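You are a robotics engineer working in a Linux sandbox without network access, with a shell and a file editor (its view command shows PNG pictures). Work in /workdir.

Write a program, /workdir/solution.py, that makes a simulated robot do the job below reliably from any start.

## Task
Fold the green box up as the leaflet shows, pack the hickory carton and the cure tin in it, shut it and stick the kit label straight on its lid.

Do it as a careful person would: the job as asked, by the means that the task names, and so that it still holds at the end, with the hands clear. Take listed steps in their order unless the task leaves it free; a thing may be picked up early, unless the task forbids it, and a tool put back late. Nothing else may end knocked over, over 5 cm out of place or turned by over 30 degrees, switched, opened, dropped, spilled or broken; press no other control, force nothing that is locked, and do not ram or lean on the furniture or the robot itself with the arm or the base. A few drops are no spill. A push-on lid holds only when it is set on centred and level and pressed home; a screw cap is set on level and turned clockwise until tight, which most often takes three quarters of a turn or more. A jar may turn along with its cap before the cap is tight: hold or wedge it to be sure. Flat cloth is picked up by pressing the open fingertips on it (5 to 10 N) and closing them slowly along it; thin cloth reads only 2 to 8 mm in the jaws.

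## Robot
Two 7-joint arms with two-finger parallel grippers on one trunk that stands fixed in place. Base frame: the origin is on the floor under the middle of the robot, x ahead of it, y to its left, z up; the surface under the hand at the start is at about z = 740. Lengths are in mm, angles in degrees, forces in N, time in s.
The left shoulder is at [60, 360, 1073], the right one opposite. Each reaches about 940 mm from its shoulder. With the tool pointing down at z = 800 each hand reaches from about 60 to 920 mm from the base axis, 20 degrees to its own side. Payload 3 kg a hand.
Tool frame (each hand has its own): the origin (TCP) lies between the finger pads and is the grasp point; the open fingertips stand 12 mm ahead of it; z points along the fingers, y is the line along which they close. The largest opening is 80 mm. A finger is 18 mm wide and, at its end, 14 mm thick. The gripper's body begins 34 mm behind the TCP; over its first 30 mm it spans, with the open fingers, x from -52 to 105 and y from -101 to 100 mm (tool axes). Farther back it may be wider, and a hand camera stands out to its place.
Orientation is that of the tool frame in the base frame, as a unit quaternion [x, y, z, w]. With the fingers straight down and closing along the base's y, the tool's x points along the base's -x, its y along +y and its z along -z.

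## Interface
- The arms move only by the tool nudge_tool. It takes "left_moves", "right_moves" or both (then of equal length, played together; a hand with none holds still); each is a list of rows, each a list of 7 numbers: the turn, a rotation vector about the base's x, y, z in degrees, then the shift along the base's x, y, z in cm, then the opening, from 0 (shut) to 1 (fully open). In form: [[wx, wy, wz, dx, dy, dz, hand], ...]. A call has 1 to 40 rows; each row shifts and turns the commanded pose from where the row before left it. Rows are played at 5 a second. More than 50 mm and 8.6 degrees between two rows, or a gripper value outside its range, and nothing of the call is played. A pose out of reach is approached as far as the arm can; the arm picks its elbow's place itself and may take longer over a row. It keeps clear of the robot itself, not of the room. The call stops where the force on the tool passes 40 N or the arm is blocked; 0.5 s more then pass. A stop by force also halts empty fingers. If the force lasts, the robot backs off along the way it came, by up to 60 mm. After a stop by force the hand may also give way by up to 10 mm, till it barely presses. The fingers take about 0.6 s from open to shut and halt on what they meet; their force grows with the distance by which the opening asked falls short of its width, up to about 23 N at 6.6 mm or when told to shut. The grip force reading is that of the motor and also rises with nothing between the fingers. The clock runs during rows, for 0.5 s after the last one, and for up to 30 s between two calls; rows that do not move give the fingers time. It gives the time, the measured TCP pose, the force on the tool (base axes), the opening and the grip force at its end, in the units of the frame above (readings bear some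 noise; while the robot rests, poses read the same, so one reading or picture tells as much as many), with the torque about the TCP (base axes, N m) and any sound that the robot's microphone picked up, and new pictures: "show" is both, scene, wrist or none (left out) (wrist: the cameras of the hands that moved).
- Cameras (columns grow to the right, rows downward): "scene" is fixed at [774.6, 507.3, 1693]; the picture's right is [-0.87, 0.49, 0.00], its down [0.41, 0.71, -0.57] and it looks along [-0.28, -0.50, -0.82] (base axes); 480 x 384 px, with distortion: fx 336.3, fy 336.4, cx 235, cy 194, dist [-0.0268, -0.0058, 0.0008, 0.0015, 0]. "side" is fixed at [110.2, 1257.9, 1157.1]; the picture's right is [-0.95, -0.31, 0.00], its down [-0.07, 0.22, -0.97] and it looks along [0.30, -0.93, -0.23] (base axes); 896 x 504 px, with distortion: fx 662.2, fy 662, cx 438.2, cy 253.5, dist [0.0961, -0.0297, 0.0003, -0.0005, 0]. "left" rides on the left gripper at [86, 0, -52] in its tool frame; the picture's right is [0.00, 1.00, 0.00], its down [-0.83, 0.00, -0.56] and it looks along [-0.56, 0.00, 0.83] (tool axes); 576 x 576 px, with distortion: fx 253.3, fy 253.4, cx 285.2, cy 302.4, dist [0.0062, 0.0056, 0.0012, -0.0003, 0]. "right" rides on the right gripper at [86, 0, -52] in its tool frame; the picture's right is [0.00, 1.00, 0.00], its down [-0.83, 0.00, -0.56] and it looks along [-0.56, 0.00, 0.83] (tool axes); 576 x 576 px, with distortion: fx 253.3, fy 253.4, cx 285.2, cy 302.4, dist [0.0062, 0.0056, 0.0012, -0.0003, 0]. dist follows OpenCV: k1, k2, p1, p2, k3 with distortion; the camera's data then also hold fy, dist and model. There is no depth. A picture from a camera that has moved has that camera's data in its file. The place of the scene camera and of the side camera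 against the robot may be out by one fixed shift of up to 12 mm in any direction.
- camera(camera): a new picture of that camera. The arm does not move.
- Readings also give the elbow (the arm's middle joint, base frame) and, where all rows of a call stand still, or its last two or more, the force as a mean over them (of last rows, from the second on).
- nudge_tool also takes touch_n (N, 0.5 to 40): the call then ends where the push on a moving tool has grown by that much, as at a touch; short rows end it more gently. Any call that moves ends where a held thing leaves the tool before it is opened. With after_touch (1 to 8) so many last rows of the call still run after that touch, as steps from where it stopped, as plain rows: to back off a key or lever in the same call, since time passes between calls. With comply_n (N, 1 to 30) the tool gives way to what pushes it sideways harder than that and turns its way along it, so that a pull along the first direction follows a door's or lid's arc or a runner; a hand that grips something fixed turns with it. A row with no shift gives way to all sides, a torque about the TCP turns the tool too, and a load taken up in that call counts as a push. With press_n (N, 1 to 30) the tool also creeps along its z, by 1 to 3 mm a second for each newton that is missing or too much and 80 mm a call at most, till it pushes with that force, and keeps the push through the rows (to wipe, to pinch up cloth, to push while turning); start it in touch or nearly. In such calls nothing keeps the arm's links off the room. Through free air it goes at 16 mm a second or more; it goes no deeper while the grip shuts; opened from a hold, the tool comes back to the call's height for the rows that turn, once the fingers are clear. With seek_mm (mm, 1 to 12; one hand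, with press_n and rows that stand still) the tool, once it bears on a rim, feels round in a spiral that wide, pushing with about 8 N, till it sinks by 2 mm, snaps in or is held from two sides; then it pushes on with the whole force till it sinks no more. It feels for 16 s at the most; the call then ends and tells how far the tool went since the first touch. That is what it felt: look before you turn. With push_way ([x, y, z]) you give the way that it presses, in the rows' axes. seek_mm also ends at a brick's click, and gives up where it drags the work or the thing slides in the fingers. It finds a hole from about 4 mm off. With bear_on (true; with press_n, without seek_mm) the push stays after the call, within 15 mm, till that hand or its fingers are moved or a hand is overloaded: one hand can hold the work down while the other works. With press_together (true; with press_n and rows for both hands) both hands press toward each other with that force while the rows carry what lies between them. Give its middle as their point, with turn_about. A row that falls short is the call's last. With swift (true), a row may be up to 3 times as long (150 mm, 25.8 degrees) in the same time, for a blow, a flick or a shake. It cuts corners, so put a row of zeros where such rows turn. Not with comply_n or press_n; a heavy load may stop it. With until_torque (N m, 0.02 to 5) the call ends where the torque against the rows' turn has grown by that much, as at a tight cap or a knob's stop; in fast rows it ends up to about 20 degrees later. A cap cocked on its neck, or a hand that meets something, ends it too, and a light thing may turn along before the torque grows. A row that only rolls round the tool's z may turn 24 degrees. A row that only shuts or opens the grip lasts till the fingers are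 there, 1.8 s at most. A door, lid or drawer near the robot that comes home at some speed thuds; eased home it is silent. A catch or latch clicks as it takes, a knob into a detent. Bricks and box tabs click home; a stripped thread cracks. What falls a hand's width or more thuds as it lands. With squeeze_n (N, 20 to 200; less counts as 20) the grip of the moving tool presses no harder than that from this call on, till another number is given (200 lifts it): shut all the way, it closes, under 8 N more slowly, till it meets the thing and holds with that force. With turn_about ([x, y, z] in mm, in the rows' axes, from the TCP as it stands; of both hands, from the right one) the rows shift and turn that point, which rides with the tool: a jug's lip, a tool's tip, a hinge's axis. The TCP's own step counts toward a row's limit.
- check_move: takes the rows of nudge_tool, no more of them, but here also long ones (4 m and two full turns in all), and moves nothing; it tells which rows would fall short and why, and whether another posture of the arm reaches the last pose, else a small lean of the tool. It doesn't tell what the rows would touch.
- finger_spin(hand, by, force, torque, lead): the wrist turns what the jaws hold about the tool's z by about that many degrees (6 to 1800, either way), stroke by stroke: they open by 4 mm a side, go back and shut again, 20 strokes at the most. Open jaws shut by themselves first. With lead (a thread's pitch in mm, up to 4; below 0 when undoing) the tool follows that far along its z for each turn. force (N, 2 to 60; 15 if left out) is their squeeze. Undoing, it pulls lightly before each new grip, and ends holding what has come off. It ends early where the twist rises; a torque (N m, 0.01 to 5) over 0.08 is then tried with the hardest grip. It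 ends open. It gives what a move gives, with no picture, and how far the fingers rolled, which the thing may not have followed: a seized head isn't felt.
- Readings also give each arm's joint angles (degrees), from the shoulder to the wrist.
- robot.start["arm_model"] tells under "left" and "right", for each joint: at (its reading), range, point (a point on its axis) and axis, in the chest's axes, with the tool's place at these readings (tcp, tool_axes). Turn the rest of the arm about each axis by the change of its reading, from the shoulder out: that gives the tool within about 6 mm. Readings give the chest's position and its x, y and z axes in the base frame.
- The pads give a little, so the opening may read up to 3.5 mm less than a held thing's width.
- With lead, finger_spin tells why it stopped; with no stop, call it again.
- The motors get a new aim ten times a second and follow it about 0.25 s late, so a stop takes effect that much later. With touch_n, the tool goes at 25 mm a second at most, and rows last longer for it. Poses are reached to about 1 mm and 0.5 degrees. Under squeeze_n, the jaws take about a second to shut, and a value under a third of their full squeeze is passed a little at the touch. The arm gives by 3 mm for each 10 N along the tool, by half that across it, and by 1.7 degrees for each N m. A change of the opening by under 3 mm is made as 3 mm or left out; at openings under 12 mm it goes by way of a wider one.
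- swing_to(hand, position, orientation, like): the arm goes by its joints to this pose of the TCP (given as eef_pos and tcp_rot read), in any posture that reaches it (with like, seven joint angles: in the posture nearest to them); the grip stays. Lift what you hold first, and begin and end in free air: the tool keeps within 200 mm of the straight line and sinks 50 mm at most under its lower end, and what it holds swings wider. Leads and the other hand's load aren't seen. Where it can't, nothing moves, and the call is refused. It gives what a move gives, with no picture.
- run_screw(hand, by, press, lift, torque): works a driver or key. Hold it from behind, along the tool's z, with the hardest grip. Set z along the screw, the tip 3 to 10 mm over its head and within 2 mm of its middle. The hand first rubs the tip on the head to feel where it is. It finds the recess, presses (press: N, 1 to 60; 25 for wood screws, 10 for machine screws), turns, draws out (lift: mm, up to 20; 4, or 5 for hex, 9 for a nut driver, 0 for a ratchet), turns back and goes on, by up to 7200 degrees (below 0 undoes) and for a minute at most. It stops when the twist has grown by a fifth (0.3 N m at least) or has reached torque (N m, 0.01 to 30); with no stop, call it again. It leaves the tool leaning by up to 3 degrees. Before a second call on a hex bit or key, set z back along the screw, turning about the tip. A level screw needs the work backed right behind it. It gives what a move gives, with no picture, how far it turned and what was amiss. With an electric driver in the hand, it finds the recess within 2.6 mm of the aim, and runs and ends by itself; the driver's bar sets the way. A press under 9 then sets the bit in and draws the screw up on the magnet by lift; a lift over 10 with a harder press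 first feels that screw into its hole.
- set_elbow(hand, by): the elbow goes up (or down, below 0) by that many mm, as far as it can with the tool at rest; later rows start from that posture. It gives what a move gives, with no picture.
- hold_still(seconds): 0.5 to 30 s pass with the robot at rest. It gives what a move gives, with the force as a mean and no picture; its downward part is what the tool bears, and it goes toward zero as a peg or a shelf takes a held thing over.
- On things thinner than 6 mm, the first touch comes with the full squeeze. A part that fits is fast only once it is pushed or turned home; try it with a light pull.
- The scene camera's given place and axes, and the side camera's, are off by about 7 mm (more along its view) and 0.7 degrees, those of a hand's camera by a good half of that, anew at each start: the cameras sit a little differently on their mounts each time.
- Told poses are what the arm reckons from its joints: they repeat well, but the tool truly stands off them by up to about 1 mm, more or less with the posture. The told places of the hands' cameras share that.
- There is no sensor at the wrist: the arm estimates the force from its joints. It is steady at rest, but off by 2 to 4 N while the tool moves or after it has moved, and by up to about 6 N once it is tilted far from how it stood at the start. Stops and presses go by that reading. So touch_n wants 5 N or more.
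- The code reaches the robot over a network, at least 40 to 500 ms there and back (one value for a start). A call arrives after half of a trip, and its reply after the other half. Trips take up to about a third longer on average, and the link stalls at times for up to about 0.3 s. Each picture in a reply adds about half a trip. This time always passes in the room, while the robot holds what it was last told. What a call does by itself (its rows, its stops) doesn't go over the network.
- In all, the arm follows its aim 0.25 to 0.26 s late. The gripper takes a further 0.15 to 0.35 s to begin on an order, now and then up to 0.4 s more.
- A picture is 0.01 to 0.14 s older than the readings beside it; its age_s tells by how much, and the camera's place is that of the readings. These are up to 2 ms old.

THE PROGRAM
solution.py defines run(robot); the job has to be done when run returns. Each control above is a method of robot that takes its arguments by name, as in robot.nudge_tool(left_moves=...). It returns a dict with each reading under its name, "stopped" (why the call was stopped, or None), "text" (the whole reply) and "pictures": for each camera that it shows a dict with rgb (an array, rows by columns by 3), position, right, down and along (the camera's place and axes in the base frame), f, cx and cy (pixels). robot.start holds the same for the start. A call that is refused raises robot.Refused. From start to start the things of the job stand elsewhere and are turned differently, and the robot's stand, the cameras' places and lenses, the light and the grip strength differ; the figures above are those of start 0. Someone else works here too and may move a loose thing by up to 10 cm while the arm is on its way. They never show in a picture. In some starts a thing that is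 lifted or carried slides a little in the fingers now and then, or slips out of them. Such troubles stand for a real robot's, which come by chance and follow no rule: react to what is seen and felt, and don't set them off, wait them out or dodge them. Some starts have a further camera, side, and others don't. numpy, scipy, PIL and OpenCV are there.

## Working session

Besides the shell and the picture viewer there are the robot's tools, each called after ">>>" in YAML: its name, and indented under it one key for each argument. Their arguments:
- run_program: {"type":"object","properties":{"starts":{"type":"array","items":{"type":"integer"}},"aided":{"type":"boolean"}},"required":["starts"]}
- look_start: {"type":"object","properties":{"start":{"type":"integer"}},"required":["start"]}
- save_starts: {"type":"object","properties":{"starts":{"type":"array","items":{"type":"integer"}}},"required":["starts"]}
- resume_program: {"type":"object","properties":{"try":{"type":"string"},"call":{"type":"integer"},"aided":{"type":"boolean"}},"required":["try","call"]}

Start 0 reads:
time_s: 0.0
left_eef_pos: [499.3, 425.4, 1002.1]
left_tcp_rot: [0.001, 1.0, 0.0, 0.0]
left_force: [0.0, 0.0, 0.0]
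left_wrist_torque: [0.0, 0.0, 0.0]
left_finger_gap: 80.2
left_finger_force: 0.0
left_joint angles: [-10.3, -12.4, 1.8, 143.5, 0.5, 48.9, -9.0]
left_elbow: [73.0, 359.9, 1399.0]
right_eef_pos: [594.1, -116.9, 999.2]
right_tcp_rot: [-0.001, 1.0, -0.001, 0.0]
right_force: [0.0, 0.0, 0.0]
right_wrist_torque: [0.0, 0.0, 0.0]
right_finger_gap: 80.2
right_finger_force: 0.1
right_joint angles: [18.7, 11.0, 6.0, 115.5, -1.5, 53.7, 25.4]
right_elbow: [190.1, -306.9, 1367.9]
chest position: [-0.0, 0.1, 1073.1]
chest axes: [[1.0, 0.0, 0.0], [0.0, 1.0, 0.0], [0.0, 0.0, 1.0]]
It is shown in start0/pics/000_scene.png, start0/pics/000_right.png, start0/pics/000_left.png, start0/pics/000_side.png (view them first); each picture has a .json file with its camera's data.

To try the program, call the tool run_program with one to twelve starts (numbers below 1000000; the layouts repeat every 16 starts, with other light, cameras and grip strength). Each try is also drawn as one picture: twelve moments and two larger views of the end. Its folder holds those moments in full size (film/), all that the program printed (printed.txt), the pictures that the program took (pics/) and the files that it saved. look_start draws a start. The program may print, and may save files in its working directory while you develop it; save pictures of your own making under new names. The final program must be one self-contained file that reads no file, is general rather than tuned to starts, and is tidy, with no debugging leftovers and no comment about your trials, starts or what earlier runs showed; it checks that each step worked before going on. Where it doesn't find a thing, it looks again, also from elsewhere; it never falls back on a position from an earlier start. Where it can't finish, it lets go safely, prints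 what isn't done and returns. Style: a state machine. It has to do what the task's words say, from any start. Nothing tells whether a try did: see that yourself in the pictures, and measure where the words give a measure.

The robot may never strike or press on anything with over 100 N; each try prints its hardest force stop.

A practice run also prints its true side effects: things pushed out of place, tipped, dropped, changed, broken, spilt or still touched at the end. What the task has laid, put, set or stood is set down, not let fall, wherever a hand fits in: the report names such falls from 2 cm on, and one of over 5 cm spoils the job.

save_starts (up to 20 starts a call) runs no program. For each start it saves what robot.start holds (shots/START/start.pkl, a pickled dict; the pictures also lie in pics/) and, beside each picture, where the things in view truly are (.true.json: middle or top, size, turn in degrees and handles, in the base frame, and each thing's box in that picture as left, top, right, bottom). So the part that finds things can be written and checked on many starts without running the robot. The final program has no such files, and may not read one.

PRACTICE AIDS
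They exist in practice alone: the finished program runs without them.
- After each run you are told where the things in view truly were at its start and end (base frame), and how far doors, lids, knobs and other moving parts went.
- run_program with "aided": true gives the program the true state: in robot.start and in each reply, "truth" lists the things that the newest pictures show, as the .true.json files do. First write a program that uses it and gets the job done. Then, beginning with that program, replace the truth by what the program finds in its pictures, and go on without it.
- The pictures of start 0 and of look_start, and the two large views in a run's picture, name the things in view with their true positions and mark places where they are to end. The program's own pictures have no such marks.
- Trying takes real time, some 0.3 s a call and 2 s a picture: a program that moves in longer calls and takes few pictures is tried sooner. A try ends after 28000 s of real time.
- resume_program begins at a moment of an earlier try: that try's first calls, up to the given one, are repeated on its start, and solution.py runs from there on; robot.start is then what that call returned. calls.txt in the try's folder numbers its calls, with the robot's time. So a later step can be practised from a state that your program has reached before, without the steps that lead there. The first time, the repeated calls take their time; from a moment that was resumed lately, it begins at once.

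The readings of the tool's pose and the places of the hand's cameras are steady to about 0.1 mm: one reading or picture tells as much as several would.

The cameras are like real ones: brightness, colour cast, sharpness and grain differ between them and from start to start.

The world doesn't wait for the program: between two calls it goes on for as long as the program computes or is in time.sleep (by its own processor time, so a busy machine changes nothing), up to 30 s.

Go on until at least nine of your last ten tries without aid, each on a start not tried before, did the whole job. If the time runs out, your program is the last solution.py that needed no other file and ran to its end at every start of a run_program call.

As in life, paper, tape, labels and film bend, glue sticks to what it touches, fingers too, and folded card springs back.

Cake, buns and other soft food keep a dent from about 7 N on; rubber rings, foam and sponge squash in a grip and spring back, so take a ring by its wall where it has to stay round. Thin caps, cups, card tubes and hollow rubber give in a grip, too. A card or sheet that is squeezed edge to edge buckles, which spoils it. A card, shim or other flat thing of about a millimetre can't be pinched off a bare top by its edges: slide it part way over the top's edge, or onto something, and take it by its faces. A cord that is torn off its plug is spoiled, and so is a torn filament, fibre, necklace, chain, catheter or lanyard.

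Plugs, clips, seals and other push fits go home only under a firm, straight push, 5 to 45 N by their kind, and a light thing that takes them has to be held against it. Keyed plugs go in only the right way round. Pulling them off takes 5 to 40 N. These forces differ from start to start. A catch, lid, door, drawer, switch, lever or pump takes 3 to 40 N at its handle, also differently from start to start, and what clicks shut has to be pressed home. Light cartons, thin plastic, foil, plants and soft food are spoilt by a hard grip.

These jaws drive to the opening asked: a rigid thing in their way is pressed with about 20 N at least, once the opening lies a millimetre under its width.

```bash
cd /workdir; ls -laR . | head -100; nproc; free -g; python3 -V; python3 -c "import numpy, scipy, cv2, PIL; print(numpy.__version__, scipy.__version__, cv2.__version__, PIL.__version__)"
```

```text
.:
total 16
drwxr-xr-x  4 agent agent 4096 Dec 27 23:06 .
drwxr-xr-x 22 root  root  4096 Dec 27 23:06 ..
drwxr-xr-x  2 agent agent 4096 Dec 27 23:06 pics
drwxr-xr-x  3 agent agent 4096 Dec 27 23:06 start0

./pics:
total 8
drwxr-xr-x 2 agent agent 4096 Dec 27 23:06 .
drwxr-xr-x 4 agent agent 4096 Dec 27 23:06 ..

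./start0:
total 12
drwxr-xr-x 3 agent agent 4096 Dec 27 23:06 .
drwxr-xr-x 4 agent agent 4096 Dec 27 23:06 ..
drwxr-xr-x 2 agent agent 4096 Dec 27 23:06 pics

./start0/pics:
total 1620
drwxr-xr-x 2 agent agent   4096 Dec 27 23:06 .
drwxr-xr-x 3 agent agent   4096 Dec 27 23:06 ..
-rw-r--r-- 1 agent agent    272 Jan  1  1970 000_left.json
-rw-r--r-- 1 agent agent 386339 Jan  1  1970 000_left.png
-rw-r--r-- 1 agent agent    273 Jan  1  1970 000_right.json
-rw-r--r-- 1 agent agent 391443 Jan  1  1970 000_right.png
-rw-r--r-- 1 agent agent    275 Jan  1  1970 000_scene.json
-rw-r--r-- 1 agent agent 278701 Jan  1  1970 000_scene.png
-rw-r--r-- 1 agent agent    277 Jan  1  1970 000_side.json
-rw-r--r-- 1 agent agent 569070 Jan  1  1970 000_side.png
2
               total        used        free      shared  buff/cache   available
Mem:               3           0           3           0           0           3
Swap:              0           0           0
Python 3.13.15
2.3.5 1.16.1 4.12.0 12.3.0
```

View /workdir/start0/pics/000_scene.png

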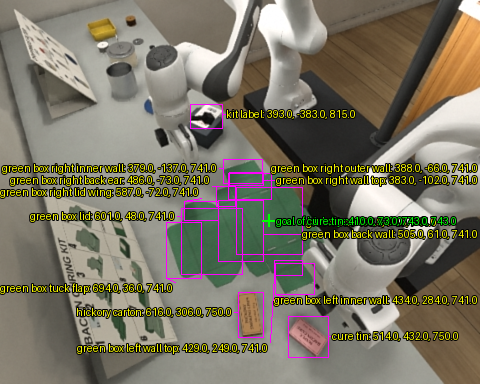

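View /workdir/start0/pics/000_right.png

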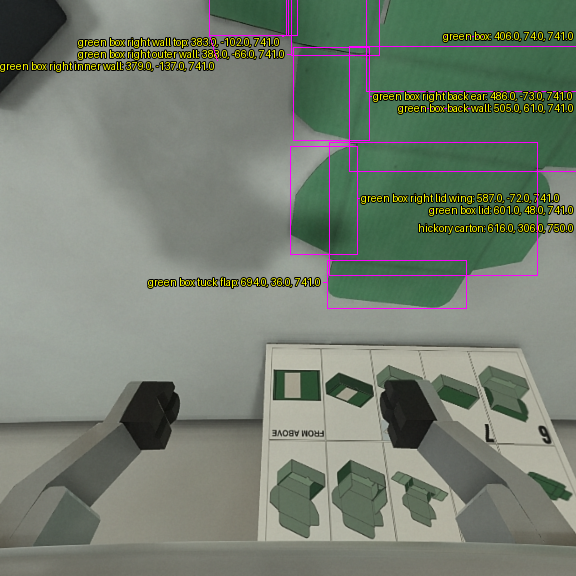

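View /workdir/start0/pics/000_left.png

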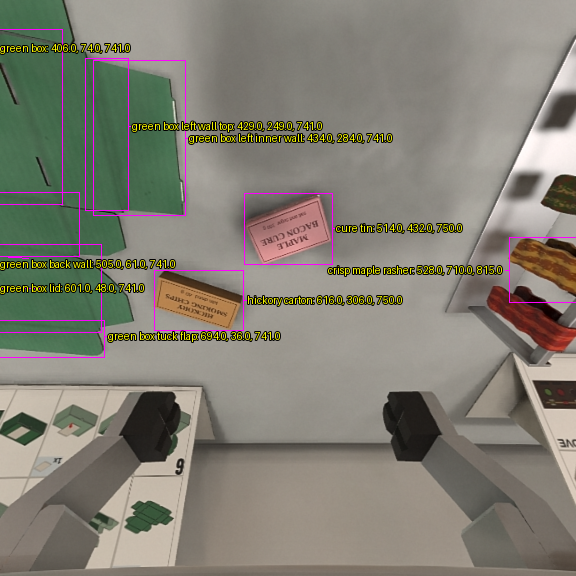

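View /workdir/start0/pics/000_side.png

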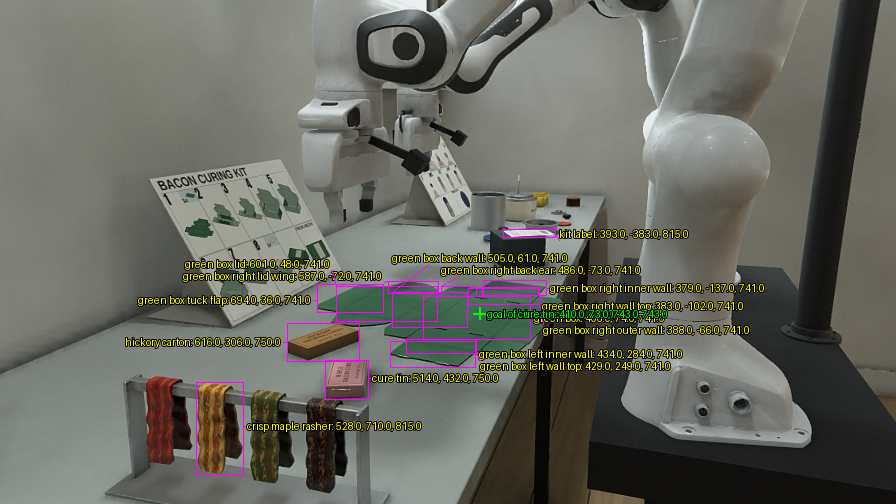

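>>> save_starts:
  starts: [0,1,2,3,4,5,6,7,8,9,10,11,12,13,14,15]

```text
shots/0: start.pkl, pics/000_scene.true.json, pics/000_right.true.json, pics/000_left.true.json, pics/000_side.true.json
shots/1: start.pkl, pics/000_scene.true.json, pics/000_right.true.json, pics/000_left.true.json, pics/000_side.true.json
shots/2: start.pkl, pics/000_scene.true.json, pics/000_right.true.json, pics/000_left.true.json, pics/000_side.true.json
shots/3: start.pkl, pics/000_scene.true.json, pics/000_right.true.json, pics/000_left.true.json, pics/000_side.true.json
shots/4: start.pkl, pics/000_scene.true.json, pics/000_right.true.json, pics/000_left.true.json, pics/000_side.true.json
shots/5: start.pkl, pics/000_scene.true.json, pics/000_right.true.json, pics/000_left.true.json, pics/000_side.true.json
shots/6: start.pkl, pics/000_scene.true.json, pics/000_right.true.json, pics/000_left.true.json, pics/000_side.true.json
shots/7: start.pkl, pics/000_scene.true.json, pics/000_right.true.json, pics/000_left.true.json, pics/000_side.true.json
shots/8: start.pkl, pics/000_scene.true.json, pics/000_right.true.json, pics/000_left.true.json, pics/000_side.true.json
shots/9: start.pkl, pics/000_scene.true.json, pics/000_right.true.json, pics/000_left.true.json, pics/000_side.true.json
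shots/10: start.pkl, pics/000_scene.true.json, pics/000_right.true.json, pics/000_left.true.json, pics/000_side.true.json
shots/11: start.pkl, pics/000_scene.true.json, pics/000_right.true.json, pics/000_left.true.json, pics/000_side.true.json
shots/12: start.pkl, pics/000_scene.true.json, pics/000_right.true.json, pics/000_left.true.json, pics/000_side.true.json
shots/13: start.pkl, pics/000_scene.true.json, pics/000_right.true.json, pics/000_left.true.json, pics/000_side.true.json
shots/14: start.pkl, pics/000_scene.true.json, pics/000_right.true.json, pics/000_left.true.json, pics/000_side.true.json
shots/15: start.pkl, pics/000_scene.true.json, pics/000_right.true.json, pics/000_left.true.json, pics/000_side.true.json
```

```bash
cd /workdir; cat start0/pics/*.json; ls -R shots | head -40
```

```text
{"position": [412.6, 425.7, 1053.8], "right": [0.0027, 1.0, 0.0001], "down": [0.8276, -0.0022, 0.5614], "along": [0.5614, -0.0015, -0.8276], "f": 253.3, "cx": 285.2, "cy": 302.4, "fy": 253.4, "dist": [0.0062, 0.0056, 0.0012, -0.0003, 0], "model": "radial", "age_s": 0.026}{"position": [507.4, -117.2, 1051.1], "right": [-0.0013, 1.0, -0.0011], "down": [0.8281, 0.0017, 0.5606], "along": [0.5606, -0.0001, -0.8281], "f": 253.3, "cx": 285.2, "cy": 302.4, "fy": 253.4, "dist": [0.0062, 0.0056, 0.0012, -0.0003, 0], "model": "radial", "age_s": 0.04}{"position": [774.6, 507.3, 1693.0], "right": [-0.8699, 0.4933, 0.0], "down": [0.4051, 0.7145, -0.5704], "along": [-0.2814, -0.4962, -0.8214], "f": 336.3, "cx": 235.0, "cy": 194.0, "fy": 336.4, "dist": [-0.0268, -0.0058, 0.0008, 0.0015, 0], "model": "radial", "age_s": 0.043}{"position": [110.2, 1257.9, 1157.1], "right": [-0.9517, -0.3072, 0.0], "down": [-0.0719, 0.2228, -0.9722], "along": [0.2986, -0.9252, -0.2342], "f": 662.2, "cx":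 438.2, "cy": 253.5, "fy": 662.0, "dist": [0.0961, -0.0297, 0.0003, -0.0005, 0], "model": "radial", "age_s": 0.041}shots:
0
1
10
11
12
13
14
15
2
3
4
5
6
7
8
9

shots/0:
pics
start.pkl

shots/0/pics:
000_left.json
000_left.png
000_left.true.json
000_right.json
000_right.png
000_right.true.json
000_scene.json
000_scene.png
000_scene.true.json
000_side.json
000_side.png
000_side.true.json

shots/1:
pics
start.pkl
```

```bash
cd /workdir; for c in scene left right side; do echo == $c; cat shots/0/pics/000_$c.true.json; echo; done; python3 -c "
import pickle
d=pickle.load(open('shots/0/start.pkl','rb'))
for k,v in d.items():
    if k=='pictures':
        for c,p in v.items(): print(c,{kk:(vv if kk!='rgb' else vv.shape) for kk,vv in p.items()})
    else: print(k,v)
"
```

```text
== scene
{"time_s": 0.0, "things": [{"name": "green box", "centre": [406.0, 74.0, 741.0], "size": [216.0, 133.0, 3.0], "yaw": -97.0, "tilt": 0, "foot_top_z": [740.0, 743.0], "box": [236, 187, 302, 254]}, {"name": "hickory carton", "centre": [616.0, 306.0, 750.0], "size": [110.0, 52.0, 21.0], "yaw": -112.0, "tilt": 0, "foot_top_z": [740.0, 761.0], "box": [238, 292, 263, 337]}, {"name": "green box inside", "top": [410.0, 73.0, 743.0], "size": [172.0, 106.0], "yaw": -97.0}, {"name": "cure tin", "centre": [514.0, 432.0, 750.0], "size": [90.0, 54.0, 21.0], "yaw": -70.0, "tilt": 0, "foot_top_z": [740.0, 761.0], "box": [288, 316, 328, 357]}, {"name": "kit label", "centre": [393.0, -383.0, 815.0], "size": [76.0, 114.0, 0.0], "yaw": -61.0, "tilt": 0, "foot_top_z": [814.0, 816.0], "box": [190, 104, 222, 128]}, {"name": "green box right lid wing", "centre": [587.0, -72.0, 741.0], "handles": [[598.0, -97.0, 741.0]], "moves": "turns", "axis": [-0.99, 0.13, 0.0], "pivot": [587.0, -48.0, 741.0], "now": 0.0, "shut_open":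 [90.0, 0.0], "box": [184, 201, 218, 220]}, {"name": "green box right back ear", "centre": [486.0, -73.0, 741.0], "handles": [[479.0, -96.0, 741.0]], "moves": "turns", "axis": [-0.99, 0.13, 0.0], "pivot": [492.0, -43.0, 741.0], "now": 0.0, "shut_open": [90.0, 0.0], "box": [216, 186, 235, 206]}, {"name": "green box left inner wall", "centre": [434.0, 284.0, 741.0], "handles": [[437.0, 308.0, 741.0]], "moves": "turns", "axis": [0.99, -0.13, 0.0], "pivot": [430.0, 252.0, 741.0], "now": 0.0, "shut_open": [90.0, 0.0], "box": [275, 263, 314, 294]}, {"name": "green box lid", "centre": [601.0, 48.0, 741.0], "moves": "turns", "axis": [-0.13, -0.99, 0.0], "pivot": [537.0, 57.0, 741.0], "now": -0.0, "shut_open": [90.0, 0.0], "box": [181, 208, 242, 274]}, {"name": "green box tuck flap", "centre": [694.0, 36.0, 741.0], "handles": [[715.0, 34.0, 741.0]], "moves": "turns", "axis": [-0.13, -0.99, 0.0], "pivot": [665.0, 40.0, 741.0], "now": -0.0, "shut_open": [90.0, 0.0], "box": [166, 222, 201, 278]}, {"name": "green box left wall top", "centre": [429.0, 249.0, 741.0], "moves": "turns", "axis": [0.99, -0.13, 0.0], "pivot": [429.0, 246.0, 741.0], "now": 0.0, "shut_open": [90.0, 0.0], "box": [274, 260, 302, 275]}, {"name": "green box back wall", "centre": [505.0, 61.0, 741.0], "moves": "turns", "axis": [-0.13, -0.99, 0.0], "pivot": [472.0, 65.0, 741.0], "now": -0.0, "shut_open": [90.0, 0.0], "box": [218, 200, 263, 261]}, {"name": "green box right wall top", "centre": [383.0, -102.0, 741.0], "moves": "turns", "axis": [-0.99, 0.13, 0.0], "pivot": [384.0, -98.0, 741.0], "now": 0.0, "shut_open": [90.0, 0.0], "box": [229, 172, 263, 185]}, {"name": "green box right outer wall", "centre": [388.0, -66.0, 741.0], "moves": "turns", "axis": [-0.99, 0.13, 0.0], "pivot": [392.0, -34.0, 741.0], "now": 0.0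, "shut_open": [90.0, 0.0], "box": [228, 173, 271, 199]}, {"name": "green box right inner wall", "centre": [379.0, -137.0, 741.0], "handles": [[376.0, -161.0, 741.0]], "moves": "turns", "axis": [-0.99, 0.13, 0.0], "pivot": [383.0, -105.0, 741.0], "now": 0.0, "shut_open": [90.0, 0.0], "box": [223, 159, 262, 183]}, {"name": "crisp maple rasher", "centre": [528.0, 710.0, 815.0], "size": [30.0, 34.0, 88.0], "yaw": 0.0, "tilt": 0, "foot_top_z": [771.0, 859.0]}]}
== left
{"time_s": 0.0, "things": [{"name": "green box", "centre": [406.0, 74.0, 741.0], "size": [216.0, 133.0, 3.0], "yaw": -97.0, "tilt": 0, "foot_top_z": [740.0, 743.0], "box": [-29, 29, 62, 204]}, {"name": "hickory carton", "centre": [616.0, 306.0, 750.0], "size": [110.0, 52.0, 21.0], "yaw": -112.0, "tilt": 0, "foot_top_z": [740.0, 761.0], "box": [154, 270, 243, 330]}, {"name": "green box inside", "top": [410.0, 73.0, 743.0], "size": [172.0, 106.0], "yaw": -97.0}, {"name": "cure tin", "centre": [514.0, 432.0, 750.0], "size": [90.0, 54.0, 21.0], "yaw": -70.0, "tilt": 0, "foot_top_z": [740.0, 761.0], "box": [244, 193, 332, 264]}, {"name": "kit label", "centre": [393.0, -383.0, 815.0], "size": [76.0, 114.0, 0.0], "yaw": -61.0, "tilt": 0, "foot_top_z": [814.0, 816.0]}, {"name": "green box right lid wing", "centre": [587.0, -72.0, 741.0], "handles": [[598.0, -97.0, 741.0]], "moves": "turns", "axis": [-0.99, 0.13, 0.0], "pivot": [587.0, -48.0, 741.0], "now": 0.0, "shut_open": [90.0, 0.0]}, {"name": "green box right back ear", "centre": [486.0, -73.0, 741.0], "handles": [[479.0, -96.0, 741.0]], "moves": "turns", "axis": [-0.99, 0.13, 0.0], "pivot": [492.0, -43.0, 741.0], "now": 0.0, "shut_open": [90.0, 0.0]}, {"name": "green box left inner wall", "centre": [434.0, 284.0, 741.0], "handles": [[437.0, 308.0, 741.0]], "moves":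 "turns", "axis": [0.99, -0.13, 0.0], "pivot": [430.0, 252.0, 741.0], "now": 0.0, "shut_open": [90.0, 0.0], "box": [93, 60, 185, 215]}, {"name": "green box lid", "centre": [601.0, 48.0, 741.0], "moves": "turns", "axis": [-0.13, -0.99, 0.0], "pivot": [537.0, 57.0, 741.0], "now": -0.0, "shut_open": [90.0, 0.0], "box": [-21, 244, 101, 332]}, {"name": "green box tuck flap", "centre": [694.0, 36.0, 741.0], "handles": [[715.0, 34.0, 741.0]], "moves": "turns", "axis": [-0.13, -0.99, 0.0], "pivot": [665.0, 40.0, 741.0], "now": -0.0, "shut_open": [90.0, 0.0], "box": [-22, 320, 104, 357]}, {"name": "green box left wall top", "centre": [429.0, 249.0, 741.0], "moves": "turns", "axis": [0.99, -0.13, 0.0], "pivot": [429.0, 246.0, 741.0], "now": 0.0, "shut_open": [90.0, 0.0], "box": [85, 58, 128, 210]}, {"name": "green box back wall", "centre": [505.0, 61.0, 741.0], "moves": "turns", "axis": [-0.13, -0.99, 0.0], "pivot": [472.0, 65.0, 741.0], "now": -0.0, "shut_open": [90.0, 0.0], "box": [-22, 192, 79, 256]}, {"name": "green box right wall top", "centre": [383.0, -102.0, 741.0], "moves": "turns", "axis": [-0.99, 0.13, 0.0], "pivot": [384.0, -98.0, 741.0], "now": 0.0, "shut_open": [90.0, 0.0]}, {"name": "green box right outer wall", "centre": [388.0, -66.0, 741.0], "moves": "turns", "axis": [-0.99, 0.13, 0.0], "pivot": [392.0, -34.0, 741.0], "now": 0.0, "shut_open": [90.0, 0.0]}, {"name": "green box right inner wall", "centre": [379.0, -137.0, 741.0], "handles": [[376.0, -161.0, 741.0]], "moves": "turns", "axis": [-0.99, 0.13, 0.0], "pivot": [383.0, -105.0, 741.0], "now": 0.0, "shut_open": [90.0, 0.0]}, {"name": "crisp maple rasher", "centre": [528.0, 710.0, 815.0], "size": [30.0, 34.0, 88.0], "yaw": 0.0, "tilt": 0, "foot_top_z": [771.0, 859.0], "box": [509, 237, 591, 302]}]}
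== right
{"time_s": 0.0, "things": [{"name": "green box", "centre": [406.0, 74.0, 741.0], "size": [216.0, 133.0, 3.0], "yaw": -97.0, "tilt": 0, "foot_top_z": [740.0, 743.0], "box": [366, -14, 603, 91]}, {"name": "hickory carton", "centre": [616.0, 306.0, 750.0], "size": [110.0, 52.0, 21.0], "yaw": -112.0, "tilt": 0, "foot_top_z": [740.0, 761.0], "box": [580, 221, 591, 236]}, {"name": "green box inside", "top": [410.0, 73.0, 743.0], "size": [172.0, 106.0], "yaw": -97.0}, {"name": "cure tin", "centre": [514.0, 432.0, 750.0], "size": [90.0, 54.0, 21.0], "yaw": -70.0, "tilt": 0, "foot_top_z": [740.0, 761.0]}, {"name": "kit label", "centre": [393.0, -383.0, 815.0], "size": [76.0, 114.0, 0.0], "yaw": -61.0, "tilt": 0, "foot_top_z": [814.0, 816.0]}, {"name": "green box right lid wing", "centre": [587.0, -72.0, 741.0], "handles": [[598.0, -97.0, 741.0]], "moves": "turns", "axis": [-0.99, 0.13, 0.0], "pivot": [587.0, -48.0, 741.0], "now": 0.0, "shut_open": [90.0, 0.0], "box": [290, 146, 357, 254]}, {"name": "green box right back ear", "centre": [486.0, -73.0, 741.0], "handles": [[479.0, -96.0, 741.0]], "moves": "turns", "axis": [-0.99, 0.13, 0.0], "pivot": [492.0, -43.0, 741.0], "now": 0.0, "shut_open": [90.0, 0.0], "box": [293, 47, 369, 140]}, {"name": "green box left inner wall", "centre": [434.0, 284.0, 741.0], "handles": [[437.0, 308.0, 741.0]], "moves": "turns", "axis": [0.99, -0.13, 0.0], "pivot": [430.0, 252.0, 741.0], "now": 0.0, "shut_open": [90.0, 0.0]}, {"name": "green box lid", "centre": [601.0, 48.0, 741.0], "moves": "turns", "axis": [-0.13, -0.99, 0.0], "pivot": [537.0, 57.0, 741.0], "now": -0.0, "shut_open": [90.0, 0.0], "box": [329, 142, 537, 275]}, {"name": "green box tuck flap", "centre": [694.0, 36.0, 741.0], "handles": [[715.0, 34.0, 741.0]], "moves": "turns",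 "axis": [-0.13, -0.99, 0.0], "pivot": [665.0, 40.0, 741.0], "now": -0.0, "shut_open": [90.0, 0.0], "box": [327, 260, 466, 308]}, {"name": "green box left wall top", "centre": [429.0, 249.0, 741.0], "moves": "turns", "axis": [0.99, -0.13, 0.0], "pivot": [429.0, 246.0, 741.0], "now": 0.0, "shut_open": [90.0, 0.0]}, {"name": "green box back wall", "centre": [505.0, 61.0, 741.0], "moves": "turns", "axis": [-0.13, -0.99, 0.0], "pivot": [472.0, 65.0, 741.0], "now": -0.0, "shut_open": [90.0, 0.0], "box": [349, 46, 598, 171]}, {"name": "green box right wall top", "centre": [383.0, -102.0, 741.0], "moves": "turns", "axis": [-0.99, 0.13, 0.0], "pivot": [384.0, -98.0, 741.0], "now": 0.0, "shut_open": [90.0, 0.0], "box": [286, -3, 297, 35]}, {"name": "green box right outer wall", "centre": [388.0, -66.0, 741.0], "moves": "turns", "axis": [-0.99, 0.13, 0.0], "pivot": [392.0, -34.0, 741.0], "now": 0.0, "shut_open": [90.0, 0.0], "box": [291, -3, 379, 55]}, {"name": "green box right inner wall", "centre": [379.0, -137.0, 741.0], "handles": [[376.0, -161.0, 741.0]], "moves": "turns", "axis": [-0.99, 0.13, 0.0], "pivot": [383.0, -105.0, 741.0], "now": 0.0, "shut_open": [90.0, 0.0], "box": [209, -3, 288, 35]}, {"name": "crisp maple rasher", "centre": [528.0, 710.0, 815.0], "size": [30.0, 34.0, 88.0], "yaw": 0.0, "tilt": 0, "foot_top_z": [771.0, 859.0]}]}
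== side
{"time_s": 0.0, "things": [{"name": "green box", "centre": [406.0, 74.0, 741.0], "size": [216.0, 133.0, 3.0], "yaw": -97.0, "tilt": 0, "foot_top_z": [740.0, 743.0], "box": [423, 296, 530, 339]}, {"name": "hickory carton", "centre": [616.0, 306.0, 750.0], "size": [110.0, 52.0, 21.0], "yaw": -112.0, "tilt": 0, "foot_top_z": [740.0, 761.0], "box": [287, 323, 359, 361]}, {"name": "green box inside", "top": [410.0, 73.0, 743.0], "size": [172.0, 106.0], "yaw": -97.0}, {"name": "cure tin", "centre": [514.0, 432.0, 750.0], "size": [90.0, 54.0, 21.0], "yaw": -70.0, "tilt": 0, "foot_top_z": [740.0, 761.0], "box": [325, 360, 368, 399]}, {"name": "kit label", "centre": [393.0, -383.0, 815.0], "size": [76.0, 114.0, 0.0], "yaw": -61.0, "tilt": 0, "foot_top_z": [814.0, 816.0], "box": [503, 229, 555, 237]}, {"name": "green box right lid wing", "centre": [587.0, -72.0, 741.0], "handles": [[598.0, -97.0, 741.0]], "moves": "turns", "axis": [-0.99, 0.13, 0.0], "pivot": [587.0, -48.0, 741.0], "now": 0.0, "shut_open": [90.0, 0.0], "box": [388, 281, 438, 293]}, {"name": "green box right back ear", "centre": [486.0, -73.0, 741.0], "handles": [[479.0, -96.0, 741.0]], "moves": "turns", "axis": [-0.99, 0.13, 0.0], "pivot": [492.0, -43.0, 741.0], "now": 0.0, "shut_open": [90.0, 0.0], "box": [441, 286, 476, 296]}, {"name": "green box left inner wall", "centre": [434.0, 284.0, 741.0], "handles": [[437.0, 308.0, 741.0]], "moves": "turns", "axis": [0.99, -0.13, 0.0], "pivot": [430.0, 252.0, 741.0], "now": 0.0, "shut_open": [90.0, 0.0], "box": [390, 341, 475, 367]}, {"name": "green box lid", "centre": [601.0, 48.0, 741.0], "moves": "turns", "axis": [-0.13, -0.99, 0.0], "pivot": [537.0, 57.0, 741.0], "now": -0.0, "shut_open": [90.0, 0.0], "box": [336, 286, 437, 321]}, {"name": "green box tuck flap",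 "centre": [694.0, 36.0, 741.0], "handles": [[715.0, 34.0, 741.0]], "moves": "turns", "axis": [-0.13, -0.99, 0.0], "pivot": [665.0, 40.0, 741.0], "now": -0.0, "shut_open": [90.0, 0.0], "box": [317, 284, 383, 312]}, {"name": "green box left wall top", "centre": [429.0, 249.0, 741.0], "moves": "turns", "axis": [0.99, -0.13, 0.0], "pivot": [429.0, 246.0, 741.0], "now": 0.0, "shut_open": [90.0, 0.0], "box": [406, 339, 476, 353]}, {"name": "green box back wall", "centre": [505.0, 61.0, 741.0], "moves": "turns", "axis": [-0.13, -0.99, 0.0], "pivot": [472.0, 65.0, 741.0], "now": -0.0, "shut_open": [90.0, 0.0], "box": [392, 292, 467, 327]}, {"name": "green box right wall top", "centre": [383.0, -102.0, 741.0], "moves": "turns", "axis": [-0.99, 0.13, 0.0], "pivot": [384.0, -98.0, 741.0], "now": 0.0, "shut_open": [90.0, 0.0], "box": [482, 287, 538, 295]}, {"name": "green box right outer wall", "centre": [388.0, -66.0, 741.0], "moves": "turns", "axis": [-0.99, 0.13, 0.0], "pivot": [392.0, -34.0, 741.0], "now": 0.0, "shut_open": [90.0, 0.0], "box": [468, 288, 539, 304]}, {"name": "green box right inner wall", "centre": [379.0, -137.0, 741.0], "handles": [[376.0, -161.0, 741.0]], "moves": "turns", "axis": [-0.99, 0.13, 0.0], "pivot": [383.0, -105.0, 741.0], "now": 0.0, "shut_open": [90.0, 0.0], "box": [483, 280, 546, 295]}, {"name": "crisp maple rasher", "centre": [528.0, 710.0, 815.0], "size": [30.0, 34.0, 88.0], "yaw": 0.0, "tilt": 0, "foot_top_z": [771.0, 859.0], "box": [196, 382, 243, 475]}]}
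stopped None
text time_s: 0.0
left_eef_pos: [499.3, 425.4, 1002.1]
left_tcp_rot: [0.001, 1.0, 0.0, 0.0]
left_force: [0.0, 0.0, 0.0]
left_wrist_torque: [0.0, 0.0, 0.0]
left_finger_gap: 80.2
left_finger_force: 0.0
left_joint angles: [-10.3, -12.4, 1.8, 143.5, 0.5, 48.9, -9.0]
left_elbow: [73.0, 359.9, 1399.0]
right_eef_pos: [594.1, -116.9, 999.2]
right_tcp_rot: [-0.001, 1.0, -0.001, 0.0]
right_force: [0.0, 0.0, 0.0]
right_wrist_torque: [0.0, 0.0, 0.0]
right_finger_gap: 80.2
right_finger_force: 0.1
right_joint angles: [18.7, 11.0, 6.0, 115.5, -1.5, 53.7, 25.4]
right_elbow: [190.1, -306.9, 1367.9]
chest position: [-0.0, 0.1, 1073.1]
chest axes: [[1.0, 0.0, 0.0], [0.0, 1.0, 0.0], [0.0, 0.0, 1.0]]
time_s 0.0
left_eef_pos [499.3, 425.4, 1002.1]
left_tcp_rot [0.001, 1.0, 0.0, 0.0]
left_force [0.0, 0.0, 0.0]
left_wrist_torque [0.0, 0.0, 0.0]
left_finger_gap 80.2
left_finger_force 0.0
left_joint angles [-10.3, -12.4, 1.8, 143.5, 0.5, 48.9, -9.0]
left_elbow [73.0, 359.9, 1399.0]
right_eef_pos [594.1, -116.9, 999.2]
right_tcp_rot [-0.001, 1.0, -0.001, 0.0]
right_force [0.0, 0.0, 0.0]
right_wrist_torque [0.0, 0.0, 0.0]
right_finger_gap 80.2
right_finger_force 0.1
right_joint angles [18.7, 11.0, 6.0, 115.5, -1.5, 53.7, 25.4]
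right_elbow [190.1, -306.9, 1367.9]
chest position [-0.0, 0.1, 1073.1]
chest axes [[1.0, 0.0, 0.0], [0.0, 1.0, 0.0], [0.0, 0.0, 1.0]]
scene {'position': array([ 774.6,  507.3, 1693. ]), 'right': array([-0.8699,  0.4933,  0.    ]), 'down': array([ 0.4051,  0.7145, -0.5704]), 'along': array([-0.2814, -0.4962, -0.8214]), 'f': 336.3, 'cx': 235.0, 'cy': 194.0, 'fy': 336.4, 'dist': array([-0.0268, -0.0058,  0.0008,  0.0015,  0.    ]), 'model': 'radial', 'age_s': 0.043, 'rgb': (384, 480, 3)}
right {'position': array([ 507.4, -117.2, 1051.1]), 'right': array([-0.0013,  1.    , -0.0011]), 'down': array([0.8281, 0.0017, 0.5606]), 'along': array([ 5.606e-01, -1.000e-04, -8.281e-01]), 'f': 253.3, 'cx': 285.2, 'cy': 302.4, 'fy': 253.4, 'dist': array([ 0.0062,  0.0056,  0.0012, -0.0003,  0.    ]), 'model': 'radial', 'age_s': 0.04, 'rgb': (576, 576, 3)}
left {'position': array([ 412.6,  425.7, 1053.8]), 'right': array([2.7e-03, 1.0e+00, 1.0e-04]), 'down': array([ 0.8276, -0.0022,  0.5614]), 'along': array([ 0.5614, -0.0015, -0.8276]), 'f': 253.3, 'cx': 285.2, 'cy': 302.4, 'fy': 253.4, 'dist': array([ 0.0062,  0.0056,  0.0012, -0.0003,  0.    ]), 'model': 'radial', 'age_s': 0.026, 'rgb': (576, 576, 3)}
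side {'position': array([ 110.2, 1257.9, 1157.1]), 'right': array([-0.9517, -0.3072,  0.    ]), 'down': array([-0.0719,  0.2228, -0.9722]), 'along': array([ 0.2986, -0.9252, -0.2342]), 'f': 662.2, 'cx': 438.2, 'cy': 253.5, 'fy': 662.0, 'dist': array([ 0.0961, -0.0297,  0.0003, -0.0005,  0.    ]), 'model': 'radial', 'age_s': 0.041, 'rgb': (504, 896, 3)}
arm_model {'left': {'at': [-10.25, -12.38, 1.77, 143.48, 0.53, 48.89, -9.01], 'range': [[-164.0, 164.0], [-99.0, 99.0], [-164.0, 164.0], [6.0, 174.0], [-164.0, 164.0], [-33.0, 179.0], [-209.0, 119.0]], 'point': [[60.0, 360.0, 0.0], [60.0, 360.0, 0.0], [-6.7, 347.9, 308.7], [73.0, 359.8, 326.3], [412.6, 412.0, 136.0], [412.6, 412.0, 136.0], [499.6, 425.5, 29.0]], 'axis': [[0.0, 0.0, -1.0], [-0.178, 0.984, 0.0], [0.211, 0.0382, -0.9768], [-0.1482, 0.9889, 0.0066], [-0.7445, -0.116, 0.6574], [-0.1542, 0.988, -0.0003], [-0.0002, 0.0003, 1.0]], 'slides': [False, False, False, False, False, False, False], 'tcp': [499.6, 425.5, -71.0], 'tool_axes': [[-1.0, 0.0023, -0.0002], [0.0023, 1.0, -0.0003], [0.0002, -0.0003, -1.0]]}, 'right': {'at': [18.7, 10.97, 6.02, 115.48, -1.48, 53.69, 25.38], 'range': [[-164.0, 164.0], [-99.0, 99.0], [-164.0, 164.0], [6.0, 174.0], [-164.0, 164.0], [-33.0, 179.0], [-209.0, 119.0]], 'point': [[60.0, -360.0, 0.0], [60.0, -360.0, 0.0], [117.0, -340.7, 310.2], [190.5, -306.7, 294.6], [514.7, -154.7, 133.2], [514.7, -154.7, 133.2], [594.0, -116.9, 26.1]], 'axis': [[0.0, 0.0, 1.0], [-0.3206, 0.9472, 0.0], [0.1803, 0.061, 0.9817], [-0.4163, 0.909, 0.02], [0.7269, 0.346, -0.5932], [-0.4303, 0.9027, -0.0008], [-0.0008, -0.0013, -1.0]], 'slides': [False, False, False, False, False, False, False], 'tcp': [594.0, -117.1, -73.9], 'tool_axes': [[-1.0, -0.0019, 0.0008], [-0.0019, 1.0, -0.0013], [-0.0008, -0.0013, -1.0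]]}}
```

```bash
cd /workdir; mkdir -p tmp; python3 -c "
from PIL import Image
ims=[Image.open(f'shots/{i}/pics/000_scene.png') for i in range(16)]
print([im.size for im in ims])
W=Image.new('RGB',(480*4,384*4))
for i,im in enumerate(ims): W.paste(im.resize((480,384)),((i%4)*480,(i//4)*384))
W.save('tmp/scenes.png')
"; ls shots/*/pics | grep side.png | wc -l
```

```text
[(480, 384), (480, 384), (480, 384), (480, 384), (480, 384), (480, 384), (480, 384), (480, 384), (480, 384), (480, 384), (480, 384), (480, 384), (480, 384), (480, 384), (480, 384), (480, 384)]
16
```

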